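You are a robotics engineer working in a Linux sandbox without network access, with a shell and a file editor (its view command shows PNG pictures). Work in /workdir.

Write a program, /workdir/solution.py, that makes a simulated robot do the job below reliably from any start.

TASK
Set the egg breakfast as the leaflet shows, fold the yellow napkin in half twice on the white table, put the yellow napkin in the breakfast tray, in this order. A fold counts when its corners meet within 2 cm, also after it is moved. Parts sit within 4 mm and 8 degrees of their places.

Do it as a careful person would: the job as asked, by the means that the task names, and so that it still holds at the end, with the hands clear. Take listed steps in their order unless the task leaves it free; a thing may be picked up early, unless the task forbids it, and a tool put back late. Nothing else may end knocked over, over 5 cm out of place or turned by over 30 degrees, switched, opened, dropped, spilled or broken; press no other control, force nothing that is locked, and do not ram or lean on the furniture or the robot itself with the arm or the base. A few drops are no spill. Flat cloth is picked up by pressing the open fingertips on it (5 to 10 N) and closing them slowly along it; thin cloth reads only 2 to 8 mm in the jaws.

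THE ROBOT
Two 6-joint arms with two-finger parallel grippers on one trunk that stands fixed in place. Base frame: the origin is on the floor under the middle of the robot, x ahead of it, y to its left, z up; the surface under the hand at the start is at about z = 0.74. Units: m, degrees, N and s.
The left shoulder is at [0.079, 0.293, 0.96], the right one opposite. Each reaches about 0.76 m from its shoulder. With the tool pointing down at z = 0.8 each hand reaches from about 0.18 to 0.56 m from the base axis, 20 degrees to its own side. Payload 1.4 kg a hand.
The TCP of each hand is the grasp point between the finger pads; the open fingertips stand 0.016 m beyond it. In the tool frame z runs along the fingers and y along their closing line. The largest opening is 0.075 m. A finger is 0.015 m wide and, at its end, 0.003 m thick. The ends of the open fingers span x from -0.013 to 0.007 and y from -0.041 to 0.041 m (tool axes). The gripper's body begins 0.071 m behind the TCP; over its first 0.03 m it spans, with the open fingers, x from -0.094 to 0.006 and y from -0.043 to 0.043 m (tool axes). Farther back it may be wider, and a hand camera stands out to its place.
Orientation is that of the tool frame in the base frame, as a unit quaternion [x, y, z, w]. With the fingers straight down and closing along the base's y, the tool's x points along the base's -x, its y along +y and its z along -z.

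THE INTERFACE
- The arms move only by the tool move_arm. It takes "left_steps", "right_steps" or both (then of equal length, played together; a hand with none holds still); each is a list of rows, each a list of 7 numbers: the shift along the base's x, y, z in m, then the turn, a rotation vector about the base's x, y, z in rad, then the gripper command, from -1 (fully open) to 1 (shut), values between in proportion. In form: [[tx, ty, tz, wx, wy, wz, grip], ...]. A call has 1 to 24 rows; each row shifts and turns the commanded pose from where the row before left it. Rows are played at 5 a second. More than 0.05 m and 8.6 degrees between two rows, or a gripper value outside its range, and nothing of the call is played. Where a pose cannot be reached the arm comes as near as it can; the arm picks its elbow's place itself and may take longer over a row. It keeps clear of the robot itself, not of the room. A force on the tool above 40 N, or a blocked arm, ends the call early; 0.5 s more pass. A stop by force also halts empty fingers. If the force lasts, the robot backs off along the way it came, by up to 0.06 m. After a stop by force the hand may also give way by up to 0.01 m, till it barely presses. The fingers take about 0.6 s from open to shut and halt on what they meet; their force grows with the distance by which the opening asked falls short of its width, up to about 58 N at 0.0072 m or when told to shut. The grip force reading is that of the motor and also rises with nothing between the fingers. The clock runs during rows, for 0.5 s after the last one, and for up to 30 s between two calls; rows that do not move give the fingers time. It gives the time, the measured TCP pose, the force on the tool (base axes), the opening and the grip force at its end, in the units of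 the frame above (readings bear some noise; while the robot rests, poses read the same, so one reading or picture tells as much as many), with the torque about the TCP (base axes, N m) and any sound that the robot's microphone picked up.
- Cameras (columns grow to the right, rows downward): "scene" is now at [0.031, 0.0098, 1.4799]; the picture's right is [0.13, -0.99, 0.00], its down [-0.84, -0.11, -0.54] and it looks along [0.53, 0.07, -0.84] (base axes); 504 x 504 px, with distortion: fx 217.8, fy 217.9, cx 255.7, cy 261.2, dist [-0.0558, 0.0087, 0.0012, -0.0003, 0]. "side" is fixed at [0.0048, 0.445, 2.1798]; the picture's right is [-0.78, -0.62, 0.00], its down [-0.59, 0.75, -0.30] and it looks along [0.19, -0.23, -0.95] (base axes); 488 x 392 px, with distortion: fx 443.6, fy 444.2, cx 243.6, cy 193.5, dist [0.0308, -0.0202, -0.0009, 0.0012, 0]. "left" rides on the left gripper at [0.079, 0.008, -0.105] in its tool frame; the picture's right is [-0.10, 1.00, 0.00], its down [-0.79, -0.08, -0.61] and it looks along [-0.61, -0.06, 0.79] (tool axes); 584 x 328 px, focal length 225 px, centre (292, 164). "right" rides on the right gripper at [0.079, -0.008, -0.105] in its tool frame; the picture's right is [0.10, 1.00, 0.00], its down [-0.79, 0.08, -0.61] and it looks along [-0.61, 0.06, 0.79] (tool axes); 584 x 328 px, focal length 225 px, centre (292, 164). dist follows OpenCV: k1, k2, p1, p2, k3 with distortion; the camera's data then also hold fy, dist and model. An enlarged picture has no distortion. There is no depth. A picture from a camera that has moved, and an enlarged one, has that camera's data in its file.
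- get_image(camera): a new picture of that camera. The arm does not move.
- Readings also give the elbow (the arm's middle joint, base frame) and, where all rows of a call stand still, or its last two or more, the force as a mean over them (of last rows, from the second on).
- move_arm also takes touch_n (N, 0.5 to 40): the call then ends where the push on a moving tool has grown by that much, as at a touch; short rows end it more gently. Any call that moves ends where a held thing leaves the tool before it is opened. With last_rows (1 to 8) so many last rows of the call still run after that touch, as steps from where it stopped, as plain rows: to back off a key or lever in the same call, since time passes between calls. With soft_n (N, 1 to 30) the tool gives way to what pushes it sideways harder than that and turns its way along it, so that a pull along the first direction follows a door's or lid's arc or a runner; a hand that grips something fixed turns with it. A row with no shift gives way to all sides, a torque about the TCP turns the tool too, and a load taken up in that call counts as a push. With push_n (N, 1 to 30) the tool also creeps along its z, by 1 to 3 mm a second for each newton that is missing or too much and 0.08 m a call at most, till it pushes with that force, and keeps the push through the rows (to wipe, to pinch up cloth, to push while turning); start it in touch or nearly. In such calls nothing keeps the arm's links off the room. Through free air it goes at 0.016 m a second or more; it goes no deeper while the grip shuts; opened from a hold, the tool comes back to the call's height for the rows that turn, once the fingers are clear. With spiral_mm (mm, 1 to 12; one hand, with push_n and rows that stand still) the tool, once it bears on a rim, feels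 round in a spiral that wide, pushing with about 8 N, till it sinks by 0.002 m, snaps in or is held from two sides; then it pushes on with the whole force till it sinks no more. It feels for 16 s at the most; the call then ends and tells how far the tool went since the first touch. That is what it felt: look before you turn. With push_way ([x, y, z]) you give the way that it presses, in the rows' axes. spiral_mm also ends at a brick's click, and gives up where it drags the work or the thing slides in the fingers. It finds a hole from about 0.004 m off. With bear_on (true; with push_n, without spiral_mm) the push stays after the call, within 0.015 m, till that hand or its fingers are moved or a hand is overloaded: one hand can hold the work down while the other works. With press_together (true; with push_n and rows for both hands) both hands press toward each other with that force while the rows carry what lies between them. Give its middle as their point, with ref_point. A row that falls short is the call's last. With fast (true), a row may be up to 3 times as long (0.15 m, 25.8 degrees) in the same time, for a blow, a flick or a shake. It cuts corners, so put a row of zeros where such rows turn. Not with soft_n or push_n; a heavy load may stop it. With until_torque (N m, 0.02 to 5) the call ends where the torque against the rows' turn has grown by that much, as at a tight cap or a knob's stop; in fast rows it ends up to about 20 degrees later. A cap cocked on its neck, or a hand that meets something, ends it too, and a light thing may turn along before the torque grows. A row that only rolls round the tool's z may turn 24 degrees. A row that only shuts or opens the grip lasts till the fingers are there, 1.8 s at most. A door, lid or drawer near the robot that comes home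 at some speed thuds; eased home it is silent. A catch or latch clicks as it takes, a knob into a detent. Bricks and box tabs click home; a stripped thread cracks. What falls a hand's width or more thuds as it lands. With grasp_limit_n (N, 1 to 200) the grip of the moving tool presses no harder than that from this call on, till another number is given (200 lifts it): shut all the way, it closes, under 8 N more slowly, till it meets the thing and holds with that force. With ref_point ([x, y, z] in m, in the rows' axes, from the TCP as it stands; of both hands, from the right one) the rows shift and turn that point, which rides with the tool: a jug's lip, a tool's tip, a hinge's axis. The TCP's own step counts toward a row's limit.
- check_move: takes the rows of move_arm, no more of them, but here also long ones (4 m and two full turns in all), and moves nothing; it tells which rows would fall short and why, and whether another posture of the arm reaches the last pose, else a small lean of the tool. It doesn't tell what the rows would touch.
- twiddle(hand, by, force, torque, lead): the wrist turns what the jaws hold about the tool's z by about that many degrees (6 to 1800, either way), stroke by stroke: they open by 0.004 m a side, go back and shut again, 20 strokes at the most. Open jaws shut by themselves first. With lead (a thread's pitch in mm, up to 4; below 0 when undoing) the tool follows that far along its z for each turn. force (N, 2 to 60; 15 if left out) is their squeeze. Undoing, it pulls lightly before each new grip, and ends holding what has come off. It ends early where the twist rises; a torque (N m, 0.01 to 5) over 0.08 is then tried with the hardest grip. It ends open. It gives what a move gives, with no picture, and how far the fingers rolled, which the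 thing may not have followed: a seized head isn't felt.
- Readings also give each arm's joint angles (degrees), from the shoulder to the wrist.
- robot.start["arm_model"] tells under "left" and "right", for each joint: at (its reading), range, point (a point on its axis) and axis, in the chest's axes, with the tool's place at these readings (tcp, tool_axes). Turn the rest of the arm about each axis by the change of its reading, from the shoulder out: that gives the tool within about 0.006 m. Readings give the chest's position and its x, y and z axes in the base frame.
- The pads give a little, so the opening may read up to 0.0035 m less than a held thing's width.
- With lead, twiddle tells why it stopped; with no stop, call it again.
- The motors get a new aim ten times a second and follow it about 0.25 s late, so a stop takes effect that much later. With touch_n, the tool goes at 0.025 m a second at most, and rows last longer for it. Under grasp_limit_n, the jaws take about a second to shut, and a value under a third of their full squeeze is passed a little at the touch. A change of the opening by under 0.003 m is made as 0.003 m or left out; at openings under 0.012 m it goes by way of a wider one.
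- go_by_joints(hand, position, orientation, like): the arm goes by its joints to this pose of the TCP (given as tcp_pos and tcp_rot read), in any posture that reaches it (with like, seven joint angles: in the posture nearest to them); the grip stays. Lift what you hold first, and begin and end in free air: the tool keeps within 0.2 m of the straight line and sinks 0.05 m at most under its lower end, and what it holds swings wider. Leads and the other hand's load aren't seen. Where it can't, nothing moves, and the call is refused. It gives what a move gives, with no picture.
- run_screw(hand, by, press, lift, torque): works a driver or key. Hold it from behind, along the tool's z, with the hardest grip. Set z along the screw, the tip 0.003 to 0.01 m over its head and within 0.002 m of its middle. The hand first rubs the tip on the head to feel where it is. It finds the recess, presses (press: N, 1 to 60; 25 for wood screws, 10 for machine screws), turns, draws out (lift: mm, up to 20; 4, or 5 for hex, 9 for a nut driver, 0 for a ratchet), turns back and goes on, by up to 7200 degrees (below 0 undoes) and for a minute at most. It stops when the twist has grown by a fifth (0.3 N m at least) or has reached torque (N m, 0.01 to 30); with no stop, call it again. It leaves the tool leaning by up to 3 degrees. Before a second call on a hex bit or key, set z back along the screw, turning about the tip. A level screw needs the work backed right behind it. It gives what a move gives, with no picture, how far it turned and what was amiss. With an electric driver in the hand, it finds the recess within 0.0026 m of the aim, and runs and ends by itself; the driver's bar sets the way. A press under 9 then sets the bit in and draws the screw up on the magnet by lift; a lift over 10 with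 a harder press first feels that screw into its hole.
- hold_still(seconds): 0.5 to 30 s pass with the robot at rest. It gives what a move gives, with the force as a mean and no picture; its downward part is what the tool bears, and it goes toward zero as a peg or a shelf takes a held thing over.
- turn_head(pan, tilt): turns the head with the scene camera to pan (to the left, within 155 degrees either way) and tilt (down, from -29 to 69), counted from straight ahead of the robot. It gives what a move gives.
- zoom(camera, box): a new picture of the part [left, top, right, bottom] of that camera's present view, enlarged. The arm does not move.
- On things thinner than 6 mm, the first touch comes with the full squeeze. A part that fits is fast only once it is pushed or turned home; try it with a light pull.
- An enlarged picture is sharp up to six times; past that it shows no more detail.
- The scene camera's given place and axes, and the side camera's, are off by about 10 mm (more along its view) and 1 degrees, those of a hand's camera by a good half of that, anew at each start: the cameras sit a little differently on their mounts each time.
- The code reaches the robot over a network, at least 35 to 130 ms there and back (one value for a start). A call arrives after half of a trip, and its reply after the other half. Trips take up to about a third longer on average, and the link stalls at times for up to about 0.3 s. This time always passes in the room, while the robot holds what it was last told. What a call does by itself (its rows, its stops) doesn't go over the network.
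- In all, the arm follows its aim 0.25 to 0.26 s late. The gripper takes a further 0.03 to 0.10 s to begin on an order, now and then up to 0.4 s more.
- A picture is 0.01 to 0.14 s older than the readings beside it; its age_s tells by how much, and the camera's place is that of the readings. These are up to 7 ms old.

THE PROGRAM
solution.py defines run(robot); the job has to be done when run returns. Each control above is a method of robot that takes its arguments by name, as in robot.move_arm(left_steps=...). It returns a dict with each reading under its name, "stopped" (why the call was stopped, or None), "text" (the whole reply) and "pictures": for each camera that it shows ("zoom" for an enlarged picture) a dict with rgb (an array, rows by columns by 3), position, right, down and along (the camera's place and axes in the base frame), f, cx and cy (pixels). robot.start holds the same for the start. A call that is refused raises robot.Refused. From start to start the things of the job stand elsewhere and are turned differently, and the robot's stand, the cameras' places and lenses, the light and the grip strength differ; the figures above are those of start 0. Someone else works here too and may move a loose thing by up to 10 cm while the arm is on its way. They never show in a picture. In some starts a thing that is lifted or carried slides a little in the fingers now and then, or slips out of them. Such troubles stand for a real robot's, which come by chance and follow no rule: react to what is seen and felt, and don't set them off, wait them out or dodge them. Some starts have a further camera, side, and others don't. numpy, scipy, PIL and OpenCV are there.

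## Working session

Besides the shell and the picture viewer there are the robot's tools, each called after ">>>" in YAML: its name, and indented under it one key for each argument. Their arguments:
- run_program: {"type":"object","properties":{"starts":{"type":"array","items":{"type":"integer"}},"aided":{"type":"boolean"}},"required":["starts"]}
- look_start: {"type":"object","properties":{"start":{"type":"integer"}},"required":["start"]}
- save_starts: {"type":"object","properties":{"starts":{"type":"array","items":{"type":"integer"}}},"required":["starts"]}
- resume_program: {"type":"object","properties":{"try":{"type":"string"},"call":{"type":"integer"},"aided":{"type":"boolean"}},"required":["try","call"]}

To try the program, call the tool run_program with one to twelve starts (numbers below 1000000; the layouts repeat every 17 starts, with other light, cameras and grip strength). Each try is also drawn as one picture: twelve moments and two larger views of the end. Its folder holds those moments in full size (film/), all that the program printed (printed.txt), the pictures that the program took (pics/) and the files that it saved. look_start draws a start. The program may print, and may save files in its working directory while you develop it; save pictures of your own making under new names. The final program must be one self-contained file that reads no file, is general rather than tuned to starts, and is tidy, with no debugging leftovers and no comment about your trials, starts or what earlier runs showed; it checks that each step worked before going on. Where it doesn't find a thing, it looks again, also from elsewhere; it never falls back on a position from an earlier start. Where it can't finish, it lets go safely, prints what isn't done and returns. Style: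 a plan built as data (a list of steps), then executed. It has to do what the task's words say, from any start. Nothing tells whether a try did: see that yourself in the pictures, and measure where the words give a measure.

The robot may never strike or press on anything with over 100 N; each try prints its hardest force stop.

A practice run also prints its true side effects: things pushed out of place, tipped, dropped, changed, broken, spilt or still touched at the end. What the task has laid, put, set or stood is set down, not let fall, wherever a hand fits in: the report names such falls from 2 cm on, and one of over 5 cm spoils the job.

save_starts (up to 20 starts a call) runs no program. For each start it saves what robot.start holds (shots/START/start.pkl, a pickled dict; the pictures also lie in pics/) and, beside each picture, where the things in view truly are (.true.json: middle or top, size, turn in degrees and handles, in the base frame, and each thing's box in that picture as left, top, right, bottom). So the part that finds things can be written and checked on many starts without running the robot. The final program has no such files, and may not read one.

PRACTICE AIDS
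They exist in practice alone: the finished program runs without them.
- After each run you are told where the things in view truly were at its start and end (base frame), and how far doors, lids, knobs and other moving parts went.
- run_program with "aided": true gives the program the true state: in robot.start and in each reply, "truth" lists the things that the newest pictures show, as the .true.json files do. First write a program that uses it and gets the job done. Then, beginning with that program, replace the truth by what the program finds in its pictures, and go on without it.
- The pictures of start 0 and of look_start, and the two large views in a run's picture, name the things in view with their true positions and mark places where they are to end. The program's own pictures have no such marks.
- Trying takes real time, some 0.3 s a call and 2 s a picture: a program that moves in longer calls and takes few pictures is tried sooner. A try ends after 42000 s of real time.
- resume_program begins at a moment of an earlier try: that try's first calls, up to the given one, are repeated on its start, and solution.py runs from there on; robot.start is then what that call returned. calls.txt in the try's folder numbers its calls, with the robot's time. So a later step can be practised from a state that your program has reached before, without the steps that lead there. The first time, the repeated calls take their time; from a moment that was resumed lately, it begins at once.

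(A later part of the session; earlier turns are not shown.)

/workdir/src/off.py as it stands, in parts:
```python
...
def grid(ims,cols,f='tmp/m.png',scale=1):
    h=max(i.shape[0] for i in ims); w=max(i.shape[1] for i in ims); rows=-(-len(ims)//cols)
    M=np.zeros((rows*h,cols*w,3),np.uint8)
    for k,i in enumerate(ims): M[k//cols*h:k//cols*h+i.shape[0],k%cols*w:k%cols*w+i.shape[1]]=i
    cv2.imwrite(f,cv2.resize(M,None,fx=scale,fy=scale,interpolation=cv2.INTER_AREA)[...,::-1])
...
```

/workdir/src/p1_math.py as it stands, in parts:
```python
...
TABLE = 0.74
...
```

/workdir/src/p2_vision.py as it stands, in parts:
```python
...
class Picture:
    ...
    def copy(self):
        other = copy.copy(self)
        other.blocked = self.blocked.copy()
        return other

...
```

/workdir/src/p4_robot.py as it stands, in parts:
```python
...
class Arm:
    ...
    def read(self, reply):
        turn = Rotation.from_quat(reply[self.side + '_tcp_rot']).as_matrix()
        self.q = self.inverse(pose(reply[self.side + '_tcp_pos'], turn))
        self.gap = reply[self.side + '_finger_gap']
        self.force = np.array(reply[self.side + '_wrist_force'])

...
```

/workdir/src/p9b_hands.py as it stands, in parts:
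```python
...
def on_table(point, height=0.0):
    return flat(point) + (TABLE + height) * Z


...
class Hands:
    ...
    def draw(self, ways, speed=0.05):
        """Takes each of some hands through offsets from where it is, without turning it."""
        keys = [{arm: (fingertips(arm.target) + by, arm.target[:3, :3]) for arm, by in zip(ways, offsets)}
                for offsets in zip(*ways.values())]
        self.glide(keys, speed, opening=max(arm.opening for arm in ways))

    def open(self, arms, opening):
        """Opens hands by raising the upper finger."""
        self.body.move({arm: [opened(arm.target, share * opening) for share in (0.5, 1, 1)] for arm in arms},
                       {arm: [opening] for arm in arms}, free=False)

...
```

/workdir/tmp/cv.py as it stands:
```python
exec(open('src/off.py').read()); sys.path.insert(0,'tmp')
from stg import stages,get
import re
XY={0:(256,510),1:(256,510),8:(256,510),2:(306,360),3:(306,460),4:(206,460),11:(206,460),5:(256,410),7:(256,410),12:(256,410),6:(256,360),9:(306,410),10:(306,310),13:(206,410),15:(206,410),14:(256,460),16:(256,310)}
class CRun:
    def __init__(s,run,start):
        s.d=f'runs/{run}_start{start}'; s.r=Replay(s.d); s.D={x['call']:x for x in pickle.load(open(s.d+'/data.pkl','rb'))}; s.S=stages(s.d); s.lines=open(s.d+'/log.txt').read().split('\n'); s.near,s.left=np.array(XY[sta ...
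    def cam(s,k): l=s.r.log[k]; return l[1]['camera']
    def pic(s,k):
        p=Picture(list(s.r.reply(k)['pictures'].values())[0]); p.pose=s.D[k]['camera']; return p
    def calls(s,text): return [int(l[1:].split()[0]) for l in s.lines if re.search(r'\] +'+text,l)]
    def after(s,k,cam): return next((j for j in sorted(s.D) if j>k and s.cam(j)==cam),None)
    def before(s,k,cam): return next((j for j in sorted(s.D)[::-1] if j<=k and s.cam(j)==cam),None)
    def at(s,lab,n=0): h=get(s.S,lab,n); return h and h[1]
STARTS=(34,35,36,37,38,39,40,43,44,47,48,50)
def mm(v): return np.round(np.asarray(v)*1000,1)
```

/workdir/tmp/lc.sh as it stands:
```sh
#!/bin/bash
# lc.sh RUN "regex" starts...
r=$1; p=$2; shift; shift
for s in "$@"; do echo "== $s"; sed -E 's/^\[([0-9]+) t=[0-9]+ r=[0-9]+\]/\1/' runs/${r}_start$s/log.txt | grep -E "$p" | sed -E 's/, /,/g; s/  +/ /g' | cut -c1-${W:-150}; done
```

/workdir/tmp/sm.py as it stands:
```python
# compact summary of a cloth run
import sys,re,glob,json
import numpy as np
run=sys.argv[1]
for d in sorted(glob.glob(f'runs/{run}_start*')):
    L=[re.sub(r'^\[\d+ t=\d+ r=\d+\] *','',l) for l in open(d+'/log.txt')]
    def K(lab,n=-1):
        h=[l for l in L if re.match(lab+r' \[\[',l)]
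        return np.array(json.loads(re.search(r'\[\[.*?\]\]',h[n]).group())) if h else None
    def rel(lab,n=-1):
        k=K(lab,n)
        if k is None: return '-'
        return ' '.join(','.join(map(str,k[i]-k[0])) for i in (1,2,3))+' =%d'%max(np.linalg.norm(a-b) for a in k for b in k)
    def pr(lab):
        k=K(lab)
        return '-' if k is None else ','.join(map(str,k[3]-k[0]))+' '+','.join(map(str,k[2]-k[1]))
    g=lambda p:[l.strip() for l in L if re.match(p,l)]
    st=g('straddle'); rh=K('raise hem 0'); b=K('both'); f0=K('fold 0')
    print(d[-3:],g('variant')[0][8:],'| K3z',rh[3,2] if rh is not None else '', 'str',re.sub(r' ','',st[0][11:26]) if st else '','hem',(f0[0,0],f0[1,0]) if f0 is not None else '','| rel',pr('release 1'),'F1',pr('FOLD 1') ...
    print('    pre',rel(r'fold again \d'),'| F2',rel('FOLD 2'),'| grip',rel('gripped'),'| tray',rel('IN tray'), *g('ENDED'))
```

```bash
cd /workdir; python3 tmp/sm.py 030 | sed 's/np.int64//g'; W=170 tmp/lc.sh 030 "variant|hem err|sight|TROUBLE|FOLD 1|insets" 154 156 157 158 159 160 161 162 163 166 167 169
```

```text
154 tail 23 tight 0 | K3z 4 str [33,-18,-21] hem ((403), (369)) | rel 0,2,1 0,-2,3 F1 0,2,1 -1,-3,4
    pre -27,6,17 -24,7,10 -2,-2,1 =32 | F2 -32,6,12 -25,8,4 -2,-2,1 =34 | grip -31,349,20 -35,347,22 -1,3,0 =350 | tray - ENDED the napkin cannot be gripped
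156 tail 30 tight 6 | K3z 10 str [34,-22,-25] hem ((428), (396)) | rel -18,7,2 -4,12,0 F1 -18,7,1 -4,12,0
    pre -4,16,6 -17,4,14 -18,2,0 =22 | F2 -4,16,3 -19,3,6 -17,2,0 =20 | grip 38,1,7 20,18,18 15,11,17 =38 | tray 144,-125,22 -33,11,7 -36,4,0 =223
157 tail 23 tight 12 | K3z 19 str [37,-15,-41] hem ((452), (379)) | rel -57,13,11 -3,3,6 F1 -60,8,10 -7,2,10
    pre -31,11,5 -55,8,5 -63,7,5 =63 | F2 -34,12,1 -56,8,1 -65,6,0 =65 | grip 36,24,10 31,44,18 36,55,19 =68 | tray 136,-191,21 -37,9,15 -38,27,0 =279
158 tail 30 tight 0 | K3z 3 str [35,-17,-22] hem ((392), (394)) | rel 13,-1,4 1,-2,2 F1 13,-1,3 -1,-2,2
    pre 12,4,15 11,6,14 15,-5,5 =19 | F2 12,2,6 13,2,5 15,-6,1 =16 | grip 0,-8,-1 -2,-10,-1 -10,-12,0 =15 | tray 1,-11,6 -2,-13,6 -9,-14,4 =17
159 tail 23 tight 6 | K3z 5 str [38,-17,-24] hem ((389), (382)) | rel -18,5,10 -2,-1,0 F1 -19,4,3 -2,-1,0
    pre -17,3,14 -25,6,10 -18,-2,0 =27 | F2 -18,3,8 -24,7,1 -17,-1,0 =25 | grip 7,16,4 11,22,4 3,18,5 =24 | tray 5,14,14 4,20,12 -1,19,1 =23
160 tail 23 tight 0 | K3z 4 str [34,-17,-24] hem ((416), (386)) | rel -24,12,8 -6,-2,1 F1 -26,12,7 -6,-2,1
    pre -22,5,9 -26,1,7 -22,5,6 =26 | F2 -23,5,3 -25,0,2 -22,4,2 =25 | grip 20,18,10 17,25,13 16,17,10 =32 | tray -40,-20,3 -49,-12,3 -50,-23,3 =55
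161 tail 30 tight 6 | K3z 10 str [33,-17,-29] hem ((456), (372)) | rel -31,4,8 12,1,24 F1 -31,7,11 12,1,24
    pre -44,5,8 -27,-4,11 -36,-4,12 =45 | F2 -44,5,2 -27,-4,6 -36,-5,4 =44 | grip -49,342,27 -38,349,28 -34,10,12 =352 | tray - ENDED the napkin cannot be gripped
162 tail 30 tight 12 | K3z 14 str [35,-7,-42] hem ((394), (381)) | rel -17,9,0 -1,4,3 F1 -17,9,0 -1,4,2
    pre -8,11,11 -10,5,4 -13,2,0 =17 | F2 -6,10,2 -10,5,1 -13,2,0 =13 | grip 6,-5,-3 7,11,2 6,12,2 =17 | tray 10,-6,14 5,9,5 3,12,4 =21
163 tail 23 tight 0 | K3z 2 str [38,-11,-24] hem ((375), (372)) | rel -7,2,1 5,-5,1 F1 -8,2,2 3,-6,1
    pre -11,1,13 -7,4,11 -7,-1,1 =17 | F2 -12,2,5 -9,4,4 -8,0,1 =13 | grip 19,7,-3 11,10,0 2,9,2 =20 | tray 18,8,3 7,10,3 -1,10,0 =19
166 tail 30 tight 6 | K3z 13 str [26,-17,-25] hem ((423), (388)) | rel -14,4,13 2,3,1 F1 -16,3,9 -1,3,1
    pre -14,8,9 -13,2,10 -10,2,5 =18 | F2 -23,7,4 -12,0,10 -9,0,0 =24 | grip 16,26,4 4,15,4 3,9,2 =30 | tray 6,27,-8 -2,14,1 0,11,0 =28
167 tail 23 tight 12 | K3z 19 str [35,-11,-41] hem ((415), (382)) | rel -26,1,0 8,10,0 F1 -26,1,0 8,10,0
    pre -33,5,8 -37,-2,8 -23,-6,0 =37 | F2 -35,6,4 -37,0,0 -23,-6,0 =37 | grip 23,31,19 16,31,20 8,21,19 =43 | tray -69,-17,7 -77,-16,9 -87,-25,0 =90
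169 tail 30 tight 0 | K3z 4 str [38,-13,-24] hem ((383), (377)) | rel -13,7,0 -3,-4,2 F1 -14,6,0 -3,-4,2
    pre -15,4,5 -18,5,1 -14,1,0 =18 | F2 -15,5,4 -18,6,1 -14,2,0 =19 | grip 14,349,19 8,346,21 -13,6,0 =349 | tray - ENDED the napkin cannot be gripped
== 154
0 variant tail 23 tight 0
86 insets [18,25] tail 23 skew -5
89 hem err [-4,-2] [-3,-3]
94 sight left moved [5,-2,0] err [0,-2] z 2 seen [5,-2]
95 sight right moved [10,9,1] err [2,7] z 3 seen [10,9]
100 sight left moved [0,0,1] err [-1,-2] z 3 seen [1,0]
101 sight right moved [0,0,0] err [2,7] z 3 seen [-1,0]
120 FOLD 1 [[403,134,0],[370,489,0],[369,486,4],[403,136,1]] 3-0:[0,2,1] 2-1:[-1,-3,4] 
151 sight left moved [8,-6,2] err [-1,-2] z 7 seen [11,-6]
155 sight left moved [2,-4,1] err [-7,2] z 8 seen [9,-7]
159 sight left moved [3,-1,1] err [0,-1] z 6 seen [4,-1]
163 sight left moved [-2,-3,4] err [-9,2] z 9 seen [8,-5]
167 sight left moved [5,-1,1] err [-2,-1] z 6 seen [6,-1]
171 sight left moved [-1,-2,3] err [-10,1] z 9 seen [8,-5]
206 TROUBLE jutting the napkin's hem is not to be seen
206 TROUBLE present the napkin's hem is not to be seen
210 TROUBLE jutting the napkin's hem is not to be seen
210 TROUBLE present the napkin's hem is not to be seen
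214 TROUBLE jutting the napkin's hem is not to be seen
214 TROUBLE present the napkin's hem is not to be seen
214 TROUBLE take the napkin cannot be gripped
== 156
0 variant tail 30 tight 6
69 insets [20,33] tail 23 skew -3
72 hem err [-3,-4] [0,-5]
77 sight left moved [34,-9,4] err [-5,-1] z 6 seen [37,-9]
78 sight right moved [17,-1,1] err [1,7] z 3 seen [18,-1]
83 sight left moved [0,0,1] err [-6,-1] z 7 seen [1,-1]
84 sight right moved [1,0,-1] err [1,9] z 2 seen [1,-1]
103 FOLD 1 [[447,55,0],[433,406,0],[429,418,0],[429,62,1]] 3-0:[-18,7,1] 2-1:[-4,12,0] 
127 sight left moved [5,-8,1] err [4,-4] z 6 seen [7,-9]
131 sight left moved [1,-2,0] err [3,-2] z 7 seen [5,-4]
== 157
0 variant tail 23 tight 12
94 insets [19,25] tail 20 skew -10
97 hem err [8,-2] [-2,-8]
102 sight left moved [28,-7,3] err [-3,-2] z 5 seen [31,-7]
103 sight right moved [2,9,1] err [-3,8] z 3 seen [2,9]
108 sight left moved [0,0,-1] err [-3,-2] z 4 seen [0,0]
109 sight right moved [0,0,1] err [-4,9] z 3 seen [0,1]
128 FOLD 1 [[455,51,0],[422,401,0],[415,403,10],[395,59,10]] 3-0:[-60,8,10] 2-1:[-7,2,10] 
160 sight left moved [3,-1,1] err [14,-3] z 6 seen [4,-2]
164 sight left moved [-9,1,9] err [4,-1] z 14 seen [11,1]
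168 sight left moved [5,-3,1] err [12,-2] z 6 seen [7,-3]
172 sight left moved [-9,1,9] err [3,-1] z 15 seen [11,1]
176 sight left moved [4,-2,1] err [13,-2] z 6 seen [6,-2]
180 sight left moved [-9,1,8] err [4,0] z 14 seen [10,1]
== 158
0 variant tail 30 tight 0
72 insets [19,26] tail 23 skew -3
75 hem err [6,-5] [4,-3]
80 sight left moved [3,-5,0] err [-1,-3] z 2 seen [3,-5]
81 sight right moved [2,2,0] err [2,6] z 2 seen [2,2]
86 sight left moved [0,0,1] err [-1,-3] z 3 seen [1,0]
87 sight right moved [0,0,1] err [2,6] z 3 seen [0,1]
107 FOLD 1 [[387,13,0],[403,364,0],[402,362,2],[400,12,3]] 3-0:[13,-1,3] 2-1:[-1,-2,2] 
130 sight left moved [-3,0,-1] err [-8,-3] z 4 seen [-4,0]
134 sight left moved [0,-1,1] err [-7,-2] z 6 seen [3,-3]
171 TROUBLE jutting the napkin's hem is not to be seen
171 TROUBLE present the napkin's hem is not to be seen
181 TROUBLE jutting the napkin's hem is not to be seen
181 TROUBLE present the napkin's hem is not to be seen
== 159
0 variant tail 23 tight 6
80 insets [18,32] tail 24 skew -4
83 hem err [3,-7] [3,-3]
88 sight left moved [2,-1,0] err [-1,-4] z 2 seen [2,-1]
89 sight right moved [-5,6,0] err [-1,3] z 2 seen [-5,6]
94 sight left moved [-1,1,3] err [-3,-5] z 5 seen [2,1]
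95 sight right moved [0,0,1] err [-1,4] z 3 seen [1,0]
115 FOLD 1 [[388,-24,0],[391,328,0],[389,327,0],[369,-20,3]] 3-0:[-19,4,3] 2-1:[-2,-1,0] 
138 sight left moved [5,-10,2] err [8,-8] z 7 seen [8,-11]
142 sight left moved [-1,0,1] err [6,-5] z 8 seen [4,-1]
== 160
0 variant tail 23 tight 0
90 insets [19,29] tail 23 skew -3
93 hem err [5,-5] [4,-8]
98 sight left moved [14,-9,2] err [0,-4] z 4 seen [15,-9]
99 sight right moved [10,0,1] err [1,3] z 3 seen [11,1]
104 sight left moved [0,0,0] err [0,-3] z 4 seen [0,0]
105 sight right moved [-1,0,2] err [-1,5] z 5 seen [1,3]
125 FOLD 1 [[430,5,0],[407,359,0],[401,357,1],[404,17,7]] 3-0:[-26,12,7] 2-1:[-6,-2,1] 
158 sight left moved [3,-7,1] err [8,-7] z 6 seen [4,-7]
162 sight left moved [-4,1,4] err [2,-4] z 10 seen [5,0]
== 161
0 variant tail 30 tight 6
71 insets [22,25] tail 23 skew -4
74 hem err [9,-1] [12,-2]
80 sight left moved [29,-11,3] err [-2,-1] z 5 seen [32,-12]
81 sight right moved [1,1,0] err [-2,7] z 2 seen [1,1]
86 sight left moved [0,0,-1] err [-1,0] z 4 seen [-1,0]
87 sight right moved [-3,0,6] err [-5,7] z 8 seen [0,4]
106 FOLD 1 [[470,94,2],[412,437,1],[424,438,25],[439,101,13]] 3-0:[-31,7,11] 2-1:[12,1,24] 
147 sight left moved [-3,-15,0] err [3,-6] z 5 seen [-3,-15]
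151 sight left moved [-7,3,6] err [-1,0] z 11 seen [2,5]
186 TROUBLE jutting the napkin's hem is not to be seen
186 TROUBLE present the napkin's hem is not to be seen
206 TROUBLE jutting the napkin's hem is not to be seen
206 TROUBLE present the napkin's hem is not to be seen
218 TROUBLE jutting the napkin's hem is not to be seen
218 TROUBLE present the napkin's hem is not to be seen
218 TROUBLE take the napkin cannot be gripped
== 162
0 variant tail 30 tight 12
70 insets [20,25] tail 24 skew -5
73 hem err [3,-4] [2,-3]
78 sight left moved [13,-7,1] err [-1,-3] z 3 seen [14,-7]
79 sight right moved [7,-5,0] err [4,3] z 2 seen [7,-4]
84 sight left moved [-1,0,2] err [-3,-3] z 5 seen [1,0]
85 sight right moved [-3,0,5] err [1,3] z 8 seen [-1,3]
105 FOLD 1 [[391,2,0],[402,359,0],[401,363,2],[374,11,0]] 3-0:[-17,9,0] 2-1:[-1,4,2] 
128 sight left moved [0,-5,0] err [0,-4] z 5 seen [0,-5]
132 sight left moved [-1,-1,1] err [-2,-3] z 7 seen [4,-2]
== 163
0 variant tail 23 tight 0
73 insets [17,28] tail 25 skew -4
76 hem err [2,-4] [2,-1]
81 sight left moved [9,-2,1] err [4,-2] z 3 seen [9,-2]
82 sight right moved [-5,5,0] err [0,5] z 2 seen [-5,5]
87 sight left moved [0,0,0] err [3,-3] z 2 seen [0,1]
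88 sight right moved [0,0,0] err [0,5] z 2 seen [0,1]
108 FOLD 1 [[363,-77,0],[380,275,0],[383,269,1],[355,-75,2]] 3-0:[-8,2,2] 2-1:[3,-6,1] 
131 sight left moved [7,-7,2] err [0,-5] z 7 seen [10,-8]
135 sight left moved [-4,2,4] err [3,-2] z 11 seen [4,0]
== 166
0 variant tail 30 tight 6
78 insets [14,26] tail 24 skew -3
81 hem err [-3,1] [-2,3]
86 sight left moved [35,2,4] err [4,0] z 6 seen [39,2]
87 sight right moved [20,0,2] err [-3,0] z 4 seen [22,1]
92 sight left moved [-1,1,3] err [2,0] z 9 seen [3,0]
93 sight right moved [-1,0,2] err [-6,2] z 6 seen [0,2]
113 FOLD 1 [[430,13,16],[415,364,0],[414,367,1],[414,16,25]] 3-0:[-16,3,9] 2-1:[-1,3,1] 
136 sight left moved [5,-2,1] err [0,-2] z 6 seen [6,-2]
140 sight left moved [-5,0,4] err [4,-2] z 10 seen [6,-1]
== 167
0 variant tail 23 tight 12
83 insets [15,28] tail 24 skew -5
86 hem err [4,-3] [1,0]
91 sight left moved [-9,-2,-1] err [2,1] z 1 seen [-10,-2]
92 sight right moved [3,3,0] err [2,5] z 2 seen [4,3]
97 sight left moved [-1,1,3] err [-1,-1] z 5 seen [2,2]
98 sight right moved [0,0,1] err [1,5] z 3 seen [1,0]
117 FOLD 1 [[422,79,0],[377,420,0],[385,430,0],[396,80,0]] 3-0:[-26,1,0] 2-1:[8,10,0] 
140 sight left moved [0,-7,0] err [-2,-1] z 5 seen [0,-7]
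144 sight left moved [1,-1,0] err [-1,1] z 5 seen [2,-2]
== 169
0 variant tail 30 tight 0
76 insets [18,31] tail 22 skew -3
79 hem err [4,-4] [4,-5]
84 sight left moved [8,-7,1] err [-2,-5] z 3 seen [9,-7]
85 sight right moved [-9,3,0] err [-4,3] z 2 seen [-10,3]
90 sight left moved [0,0,1] err [-2,-5] z 4 seen [0,-1]
91 sight right moved [0,0,2] err [-5,3] z 3 seen [1,0]
112 FOLD 1 [[380,-88,0],[390,267,0],[387,263,2],[366,-82,0]] 3-0:[-14,6,0] 2-1:[-3,-4,2] 
144 sight left moved [3,-6,1] err [-6,-7] z 6 seen [4,-7]
148 sight left moved [-3,1,3] err [3,-7] z 9 seen [4,0]
185 TROUBLE jutting the napkin's hem is not to be seen
185 TROUBLE present the napkin's hem is not to be seen
195 TROUBLE jutting the napkin's hem is not to be seen
195 TROUBLE present the napkin's hem is not to be seen
199 TROUBLE jutting the napkin's hem is not to be seen
199 TROUBLE present the napkin's hem is not to be seen
199 TROUBLE take the napkin cannot be gripped
```

```bash
cd /workdir; cat tmp/v9.py; cat tmp/ov.py | head -60; cat src/x_spy.py
```

```text
exec(open('tmp/cv.py').read())
ims=[]
for s,k in ((142,112),(145,106),(149,118),(150,129),(137,163),(152,132),(139,118),(141,108),(138,140)):
    r=CRun('029',s); k=r.before(k,'left'); p=r.pic(k); K=r.D[k]['K']; im=p.rgb.copy()
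    draw(p,K,(255,0,0),1,im); e=r.D[k]['left']; draw(p,np.array([[x,e,TABLE] for x in np.arange(.3,.5,.01)]),(0,0,255),1,im)
    cv2.putText(im,f'{s} {k} eye {mm(p.eye-on_table(K[2])).round()}',(4,14),0,.5,(255,0,0)); ims.append(im)
grid(ims,3,scale=.8)
# python3 tmp/ov.py RUN half scale cols start:label[+L|+R|<L]:corner ...   crop round a true corner, with true corners drawn
exec(open('tmp/cv.py').read())
run,half,scale,cols=sys.argv[1],int(sys.argv[2]),float(sys.argv[3]),int(sys.argv[4]); ims=[]; R={}
for spec in sys.argv[5:]:
  ss,labs,i=spec.split(':')
  for s in ss.split(','):
   for lab in labs.split(','):
    r=R.setdefault(s,None) or CRun(run,int(s)); R[s]=r
    m=re.match(r'([^+<]+)(?:([+<])([LRS]))?$',lab); name,way,hand=m.groups(); hit=r.calls(re.escape(name)+r' \[\[') or r.calls(re.escape(name))
    im=np.zeros((int(2*half*scale),)*2+(3,),np.uint8)
    if hit:
        k=hit[0]
        if hand: k=(r.after if way=='+' else r.before)(k,dict(L='left',R='right',S='scene')[hand])
        if k in r.D:
            p=r.pic(k); K=r.D[k]['K']; px=p.project(K); c=px[[int(j) for j in i]].mean(0)
            M=np.array([[scale,0,(half-c[0])*scale],[0,scale,(half-c[1])*scale]]); im=cv2.warpAffine(p.rgb[...,::-1].copy(),M,im.shape[:2],flags=cv2.INTER_CUBIC)
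            for j,q in enumerate(px):
                q=tuple(int(v) for v in M@np.r_[q,1]); cv2.circle(im,q,3,[(0,0,255),(255,0,0),(0,160,0),(255,0,255)][j],1); cv2.putText(im,str(j),(q[0]+4,q[1]-3),0,.4,[(0,0,255),(255,0,0),(0,160,0),(255,0,255)][j],1)
    cv2.putText(im,f'{s} {lab}',(2,12),0,.45,(0,0,255),1); ims.append(im)
while len(ims)%cols: ims.append(0*ims[0])
cv2.imwrite('tmp/m.png',np.vstack([np.hstack(ims[i:i+cols]) for i in range(0,len(ims),cols)]))
import sys, itertools
VIEWS=[(0,10,0,.42),(35,10,-15,.38),(-30,25,10,.34)]
def corners(robot): return np.array(robot.truth['yellow napkin'][0]['own_corners'])
def I(v): return np.round(np.asarray(v)*1000).astype(int).tolist()
def offs(K):
    if max(norm(K[0]-K[i]) for i in (1,2,3))<.15: return f'{I(K[1:]-K[0])} max {max(I([norm(a-b) for a,b in itertools.combinations(K,2)]))}'
    return ' '.join(f'{i}-{j}:{I(K[i]-K[j])}' for i,j in ((3,0),(2,1)) if norm(K[i]-K[j])<.12)
def virtual(c):
    for (x,r),sh in zip(TRAY.RINGS,(CUP,SALT,PEPPER,CUP)):
        T=c.belief.tray@pose([x,TRAY.RING_Y,TRAY.FLOOR]); c.things.append(Thing(sh,T))
        if sh is CUP: c.things.append(Thing(BROWN_EGG,shifted(T,.019*Z)))
def watch(robot,c,F,hands=True):
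    L,R=arms=c.body.arms; H=F.hands; robot.cloth=[]; look=c.belief.look; count={}
    if getattr(robot.__dict__.get('data'),'append',None) is None: robot.data=[]
    def keep(*k):
        p=look(*k)
        robot.data.append(dict(call=len(robot.log)-1,camera=p.pose,arms=[a.pose for a in arms],gaps=[a.gap for a in arms],K=corners(robot),x=c.belief.x.copy(),left=c.left)); return p
    c.belief.look=keep
    def state(): return ' '.join(f'{a.side[0].upper()}{I(fingertips(a.pose)-TABLE*Z)}g{mm(a.gap)}' for a in arms if abs(a.pose[1,3])<.62 and a.pose[0,3]>.24)
    def shots(label,eyes=()):
        y=c.belief.tray[1,3]; c.belief.look(None,box(.2,.7,y+.08,y+.6) if 'tray' not in label or label[-1] in '01' else box(.25,.7,y-.2,y+.25)); K=corners(robot)
        robot.say('   ',label,I(K-TABLE*Z),offs(K),state())
        for a in eyes: c.belief.look(a)
    def caller(depth=2):
        f=sys._getframe(depth)
        while f.f_code.co_name in ('draw','h','drag','haul'): f=f.f_back
        n=f.f_code.co_name.replace('_',' '); count[n]=count.get(n,-1)+1; return f'{n} {count[n]}'
    def after(obj,name,fn):
        f=getattr(obj,name)
        def h(*a,**k):
            who=caller()  if name in ('glide','stroke') else None
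            try: r=f(*a,**k)
            except Trouble as e: robot.say('TROUBLE',name,e); raise
            fn(who,r,*a,**k); return r
        setattr(obj,name,h)
    post=H.posture; whys=[]
    def posture(arm,point,wish,*a,**k):
        T=post(arm,point,wish,*a,**k); J=H.crowding(arm,T,**{n:v for n,v in k.items() if n in ('opening','others','room')})
        whys.append(f"{arm.side[0]}{(rotvec(wish.T@T[:3,:3])/DEG).round().astype(int).tolist()}".replace(' ','')+(f'J{J:.0f}' if J>1.5 else '')); return T
    H.posture=posture
    def flush():
        odd=[w for w in whys if 'J' in w]; del whys[:]; return ' '.join(odd)
    def glided(who,r,keys,*a,**k):
        odd=flush()
        if odd: robot.say('      keys',odd)
        shots(who,list(keys[0]) if hands and k.get('rest') else ())
    after(H,'glide',glided)
    def stroked(who,r,arm,keys,*a): robot.say('stroke',I(fingertips(keys[0])[:2]),I((fingertips(keys[-1])-fingertips(keys[0]))[:2]),'did',I(r[:2]),flush()); shots(who)
    after(H,'stroke',stroked)
    feel=c.belief.feel
    def felt(arm,spot,n,o): p=fingertips(arm.pose); feel(arm,spot,n,o); robot.say('felt',n,mm(fingertips(arm.pose)-p))
    c.belief.feel=felt
    def near(P): K=corners(robot); return I((P-K[np.linalg.norm(K-P,axis=1).argmin()])[:2])
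    after(F,'survey',lambda who,r,*a:robot.say('survey',I(np.linalg.norm(sides(r[1]),axis=1)),round(heading(sides(r[1])[1])/DEG),[near(P) for P in r[1]],'   seen',I(corners(robot)-TABLE*Z),offs(corners(robot))))
    after(F,'corner',lambda who,r,n,*a:robot.say('corner','HIDDEN' if r is n else '','moved',I((r-n)[:2]),'err',near(r)))
    sight=F.sight
    def sighted(arm,fix,*a): p=fix.point; r=sight(arm,fix,*a); robot.say('sight',arm.side,'HIDDEN' if p is fix.point else '','moved',I(fix.point-p),'err',near(fix.point),'z',I(fix.point[2]-TABLE),'seen',I(r[:2])); return r
    F.sight=sighted
    after(F,'jutting',lambda who,r,n,*a:robot.say('jutting',I(r[0]),'over',I(r[1]-c.left),'moved',I((r-n)[:2]),'true',I(corners(robot)-[0,c.left,TABLE])))
    after(F,'grip',lambda who,r,P,*a:(robot.say('grip',r,'hold',I(P-fingertips(L.pose)),flush()),shots('gripped',[L])))
    after(F,'straddle',lambda who,r,*a:(robot.say('straddle',I(r),I((corners(robot)[3]-fingertips(R.pose))@R.pose[:3,:3]),flush()),shots('both',[R])))
    after(F,'find_edges',lambda who,r:robot.say('edges',I(c.near-robot.truth['white table'][0]['top'][0]+.35),I(c.left-robot.truth['white table'][0]['top'][1]-.708),flush()))
    for n in ('present','take','bring','free','turn_packet'): after(F,n,lambda *a:None)
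    see=Drape.see0=getattr(Drape,'see0',Drape.see_inset)
    def see_inset(s,arm): see(s,arm); robot.say('insets',I(list(s.insets.values())),'tail',I(s.tails[L]),'skew',round(s.skew))
    Drape.see_inset=see_inset
    hem=Drape.hem0=getattr(Drape,'hem0',Drape.see_hem)
    def see_hem(s): hem(s); robot.say('hem err',*map(near,s.corners.values()))
    Drape.see_hem=see_hem
    mv=c.body.move
    def move(paths,*a,**k):
        r=mv(paths,*a,**k)
        for arm,p in paths.items():
            e=arm.pose[:3,3]-p[-1][:3,3]
            if norm(e)>12*MM and 'pushes' not in k and sys._getframe(1).f_code.co_name not in ('travel','stroke'): robot.say('  off',sys._getframe(1).f_code.co_name,arm.side,I(e))
        return r
    c.body.move=move; return shots
def start_cloth(robot):
    c=Cell(robot); F=Folder(c); L,R=c.body.arms; c.park(L,R); c.find_tray(); shots=watch(robot,c,F)
    for a in (R,L): robot.say('calib',c.calibrate(a,VIEWS)); c.park(a)
    return c,F,shots
def cloth(robot,c,F,shots):
    F.free(); virtual(c); F.find_edges(); F.fold_once(); c.park(*c.body.arms); shots('FOLD 1'); F.fold_again(); c.park(*c.body.arms); shots('FOLD 2'); F.put_in_tray()
    try: F.check_tray()
    finally: shots('IN tray'); robot.say('bed',I(apply(inv(c.belief.tray),corners(robot))-TRAY.BED))
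```

```bash
cd /workdir; W=200 tmp/lc.sh 030 "FOLD 2|stroke|jutting|grip|survey|twirl|TROUBLE" 154 158 161 169 | awk '/^==/{p=0;print} /FOLD 2/{p=1} p' ; cat tmp/cv.py
```

```text
== 154
185 FOLD 2 [[443,155,0],[411,161,12],[418,163,4],[441,153,1]] [[-32,6,12],[-25,8,4],[-2,-2,1]] max 35 
186 survey [171,166] 110 [[76,218],[-49,151],[-2,-5],[136,60]] seen [[443,155,0],[411,161,12],[418,163,4],[441,153,1]] [[-32,6,12],[-25,8,4],[-2,-2,1]] max 35
193 stroke [469,264] [0,0] did [0,-3] 
194 twirl 0 [[392,357,0],[420,382,17],[412,373,6],[390,359,1]] [[28,25,17],[20,16,6],[-2,2,1]] max 41 L[463,263,62]g59.8
197 survey [179,167] -17 [[128,-187],[150,-51],[0,4],[-41,-147]] seen [[392,357,0],[420,382,17],[412,373,6],[390,359,1]] [[28,25,17],[20,16,6],[-2,2,1]] max 41
203 stroke [447,324] [0,168] did [-1,166] 
206 TROUBLE jutting the napkin's hem is not to be seen
206 TROUBLE present the napkin's hem is not to be seen
208 survey [183,166] -16 [[127,-186],[149,-44],[6,17],[-42,-148]] seen [[390,519,0],[417,542,20],[410,535,9],[388,521,1]] [[27,23,20],[20,16,9],[-2,2,1]] max 41
210 TROUBLE jutting the napkin's hem is not to be seen
210 TROUBLE present the napkin's hem is not to be seen
212 survey [182,166] -16 [[126,-186],[150,-45],[6,17],[-42,-147]] seen [[390,519,0],[417,542,20],[410,535,9],[388,521,1]] [[27,23,20],[20,16,9],[-2,2,1]] max 41
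214 TROUBLE jutting the napkin's hem is not to be seen
214 TROUBLE present the napkin's hem is not to be seen
214 TROUBLE take the napkin cannot be gripped
214 ENDED the napkin cannot be gripped
== 158
149 FOLD 2 [[381,85,0],[393,87,6],[394,87,5],[396,79,1]] [[12,2,6],[13,2,5],[15,-6,1]] max 16 
150 survey [180,168] 88 [[177,153],[-3,166],[4,-5],[169,-1]] seen [[381,85,0],[393,87,6],[394,87,5],[396,79,1]] [[12,2,6],[13,2,5],[15,-6,1]] max 16
158 stroke [478,163] [0,0] did [1,-1] 
159 twirl 0 [[419,285,0],[421,273,7],[419,272,7],[410,271,1]] [[2,-12,7],[0,-13,7],[-9,-14,1]] max 17 L[479,166,56]g60.0
162 survey [169,170] -12 [[122,-192],[172,-31],[2,-5],[-27,-157]] seen [[419,285,0],[421,273,7],[419,272,7],[410,271,1]] [[2,-12,7],[0,-13,7],[-9,-14,1]] max 17
168 stroke [457,222] [0,174] did [-1,175] 
171 TROUBLE jutting the napkin's hem is not to be seen
171 TROUBLE present the napkin's hem is not to be seen
173 survey [165,172] -10 [[124,-189],[173,-29],[-1,0],[-29,-154]] seen [[418,451,-19],[420,447,5],[419,445,5],[410,444,-3]] [[2,-4,24],[1,-6,24],[-8,-7,16]] max 25
178 stroke [453,387] [0,8] did [2,9] 
181 TROUBLE jutting the napkin's hem is not to be seen
181 TROUBLE present the napkin's hem is not to be seen
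183 survey [162,173] -10 [[122,-187],[172,-31],[-5,-6],[-31,-152]] seen [[422,451,-30],[426,457,1],[423,455,-1],[414,452,-9]] [[4,6,31],[1,4,29],[-8,1,21]] max 32
185 jutting 416 over 40 moved [-2,8] true [[422,34,-30],[426,40,1],[423,38,-1],[414,35,-9]]
192 stroke [451,399] [0,-8] did [1,-4] 
195 jutting 418 over 35 moved [1,0] true [[423,35,-25],[427,36,3],[424,34,2],[415,32,-7]]
200 grip True hold [-16,28,-16] 
201 gripped [[429,459,20],[429,451,19],[427,449,19],[419,447,20]] [[0,-8,-1],[-2,-10,-1],[-10,-12,0]] max 16 L[434,424,16]g2.1
== 161
165 FOLD 2 [[474,195,0],[430,200,2],[447,191,6],[438,190,4]] [[-44,5,2],[-27,-4,6],[-36,-5,4]] max 44 
166 survey [175,163] 99 [[111,187],[-11,155],[0,-1],[143,31]] seen [[474,195,0],[430,200,2],[447,191,6],[438,190,4]] [[-44,5,2],[-27,-4,6],[-36,-5,4]] max 44
172 stroke [515,288] [0,0] did [9,-8] 
173 twirl 0 [[439,351,0],[468,395,4],[443,379,6],[444,388,6]] [[29,44,4],[4,28,6],[5,37,6]] max 53 L[522,280,61]g60.5
176 survey [173,167] -4 [[164,-145],[155,-24],[10,2],[0,-141]] seen [[439,351,0],[468,395,4],[443,379,6],[444,388,6]] [[29,44,4],[4,28,6],[5,37,6]] max 53
183 stroke [498,338] [0,164] did [1,164] 
186 TROUBLE jutting the napkin's hem is not to be seen
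186 TROUBLE present the napkin's hem is not to be seen
188 survey [162,170] -1 [[164,-145],[158,-24],[6,-4],[0,-142]] seen [[440,515,0],[469,555,-9],[444,539,-12],[446,547,-17]] [[29,40,-9],[4,24,-12],[6,32,-17]] max 50
195 stroke [530,452] [0,0] did [-5,-1] 
196 twirl 1 [[452,531,0],[490,567,-4],[461,550,-21],[463,555,-26]] [[38,36,-4],[9,19,-21],[11,24,-26]] max 52 L[526,452,65]g60.2
198 survey [174,156] -16 [[123,-174],[144,-52],[-3,-6],[-29,-137]] seen [[452,531,0],[490,567,-4],[461,550,-21],[463,555,-26]] [[38,36,-4],[9,19,-21],[11,24,-26]] max 52
203 stroke [514,499] [0,-11] did [0,-10] 
206 TROUBLE jutting the napkin's hem is not to be seen
206 TROUBLE present the napkin's hem is not to be seen
208 survey [165,164] -12 [[128,-172],[145,-45],[5,-1],[-26,-137]] seen [[451,521,0],[487,553,-14],[459,543,-16],[463,548,-23]] [[36,32,-14],[8,22,-16],[12,27,-23]] max 50
215 stroke [499,483] [0,12] did [0,11] 
218 TROUBLE jutting the napkin's hem is not to be seen
218 TROUBLE present the napkin's hem is not to be seen
218 TROUBLE take the napkin cannot be gripped
218 ENDED the napkin cannot be gripped
== 169
164 FOLD 2 [[385,-16,0],[370,-11,4],[367,-10,1],[371,-14,0]] [[-15,5,4],[-18,6,1],[-14,2,0]] max 19 
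165 survey [179,161] 89 [[168,162],[5,151],[-1,-5],[162,0]] seen [[385,-16,0],[370,-11,4],[367,-10,1],[371,-14,0]] [[-15,5,4],[-18,6,1],[-14,2,0]] max 19
172 stroke [461,63] [0,0] did [2,-2] 
173 twirl 0 [[400,167,0],[411,179,9],[411,179,6],[405,180,0]] [[11,12,9],[11,12,6],[5,13,0]] max 19 L[463,65,61]g59.6
175 survey [178,168] -12 [[129,-197],[162,-36],[2,-3],[-33,-161]] seen [[400,167,0],[411,179,9],[411,179,6],[405,180,0]] [[11,12,9],[11,12,6],[5,13,0]] max 19
182 stroke [443,119] [0,175] did [0,176] 
185 TROUBLE jutting the napkin's hem is not to be seen
185 TROUBLE present the napkin's hem is not to be seen
187 survey [185,166] -10 [[132,-194],[165,-27],[1,0],[-31,-161]] seen [[399,339,-4],[410,351,15],[412,354,-2],[404,352,-9]] [[11,12,19],[13,15,2],[5,13,-5]] max 25
192 stroke [448,296] [0,-7] did [1,-4] 
195 TROUBLE jutting the napkin's hem is not to be seen
195 TROUBLE present the napkin's hem is not to be seen
197 survey [183,170] -9 [[136,-192],[164,-25],[-7,-3],[-28,-162]] seen [[397,336,-2],[408,348,15],[411,351,1],[402,349,-5]] [[11,12,17],[14,15,3],[5,13,-3]] max 24
199 TROUBLE jutting the napkin's hem is not to be seen
199 TROUBLE present the napkin's hem is not to be seen
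199 TROUBLE take the napkin cannot be gripped
199 ENDED the napkin cannot be gripped
exec(open('src/off.py').read()); sys.path.insert(0,'tmp')
from stg import stages,get
import re
XY={0:(256,510),1:(256,510),8:(256,510),2:(306,360),3:(306,460),4:(206,460),11:(206,460),5:(256,410),7:(256,410),12:(256,410),6:(256,360),9:(306,410),10:(306,310),13:(206,410),15:(206,410),14:(256,460),16:(256,310)}
class CRun:
    def __init__(s,run,start):
        s.d=f'runs/{run}_start{start}'; s.r=Replay(s.d); s.D={x['call']:x for x in pickle.load(open(s.d+'/data.pkl','rb'))}; s.S=stages(s.d); s.lines=open(s.d+'/log.txt').read().split('\n'); s.near,s.left=np.array(XY[start%17])*MM
    def cam(s,k): l=s.r.log[k]; return l[1]['camera']
    def pic(s,k):
        p=Picture(list(s.r.reply(k)['pictures'].values())[0]); p.pose=s.D[k]['camera']; return p
    def calls(s,text): return [int(l[1:].split()[0]) for l in s.lines if re.search(r'\] +'+text,l)]
    def after(s,k,cam): return next((j for j in sorted(s.D) if j>k and s.cam(j)==cam),None)
    def before(s,k,cam): return next((j for j in sorted(s.D)[::-1] if j<=k and s.cam(j)==cam),None)
    def at(s,lab,n=0): h=get(s.S,lab,n); return h and h[1]
STARTS=(34,35,36,37,38,39,40,43,44,47,48,50)
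def mm(v): return np.round(np.asarray(v)*1000,1)
```

```bash
cd /workdir; cat > tmp/v9.py <<'E'
exec(open('tmp/cv.py').read())
ims=[]
for s,k in ((154,206),(158,171),(161,186),(169,185),(158,185),(169,195)):
    r=CRun('030',s); k=r.before(k,'left'); p=r.pic(k); K=r.D[k]['K']; im=p.rgb.copy()
    draw(p,K,(255,0,0),1,im); e=r.D[k]['left']; draw(p,np.array([[x,e,TABLE] for x in np.arange(.3,.5,.01)]),(0,0,255),1,im)
    cv2.putText(im,f'{s} {k} eye {mm(p.eye-on_table(K[2])).round()}',(4,14),0,.5,(255,0,0)); ims.append(im)
grid(ims,3,scale=.9)
E
python3 tmp/v9.py && echo ok; grep -n "blocked\|def shows\|def block" src/p[2-7]*.py
```

```text
ok
src/p2_vision.py:14:        self.blocked, self.blurred = np.zeros(self.rgb.shape[:2], np.uint8), {}
src/p2_vision.py:24:        other.blocked = self.blocked.copy()
src/p2_vision.py:64:    def shows(self, pixels, border=3):
src/p2_vision.py:67:        return inside & (self.blocked[at[..., 1], at[..., 0]] == 0)
src/p2_vision.py:69:    def block(self, points, grow=2):
src/p2_vision.py:74:            cv2.fillConvexPoly(self.blocked, hull, 1)
src/p2_vision.py:75:            cv2.polylines(self.blocked, [hull], True, 1, 2 * int(grow) + 1)
src/p5_belief.py:107:        blocked, picture.blocked = picture.blocked, np.zeros_like(picture.blocked)
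src/p5_belief.py:113:        picture.pose, picture.blocked = self.camera(arm, self.x), blocked
```

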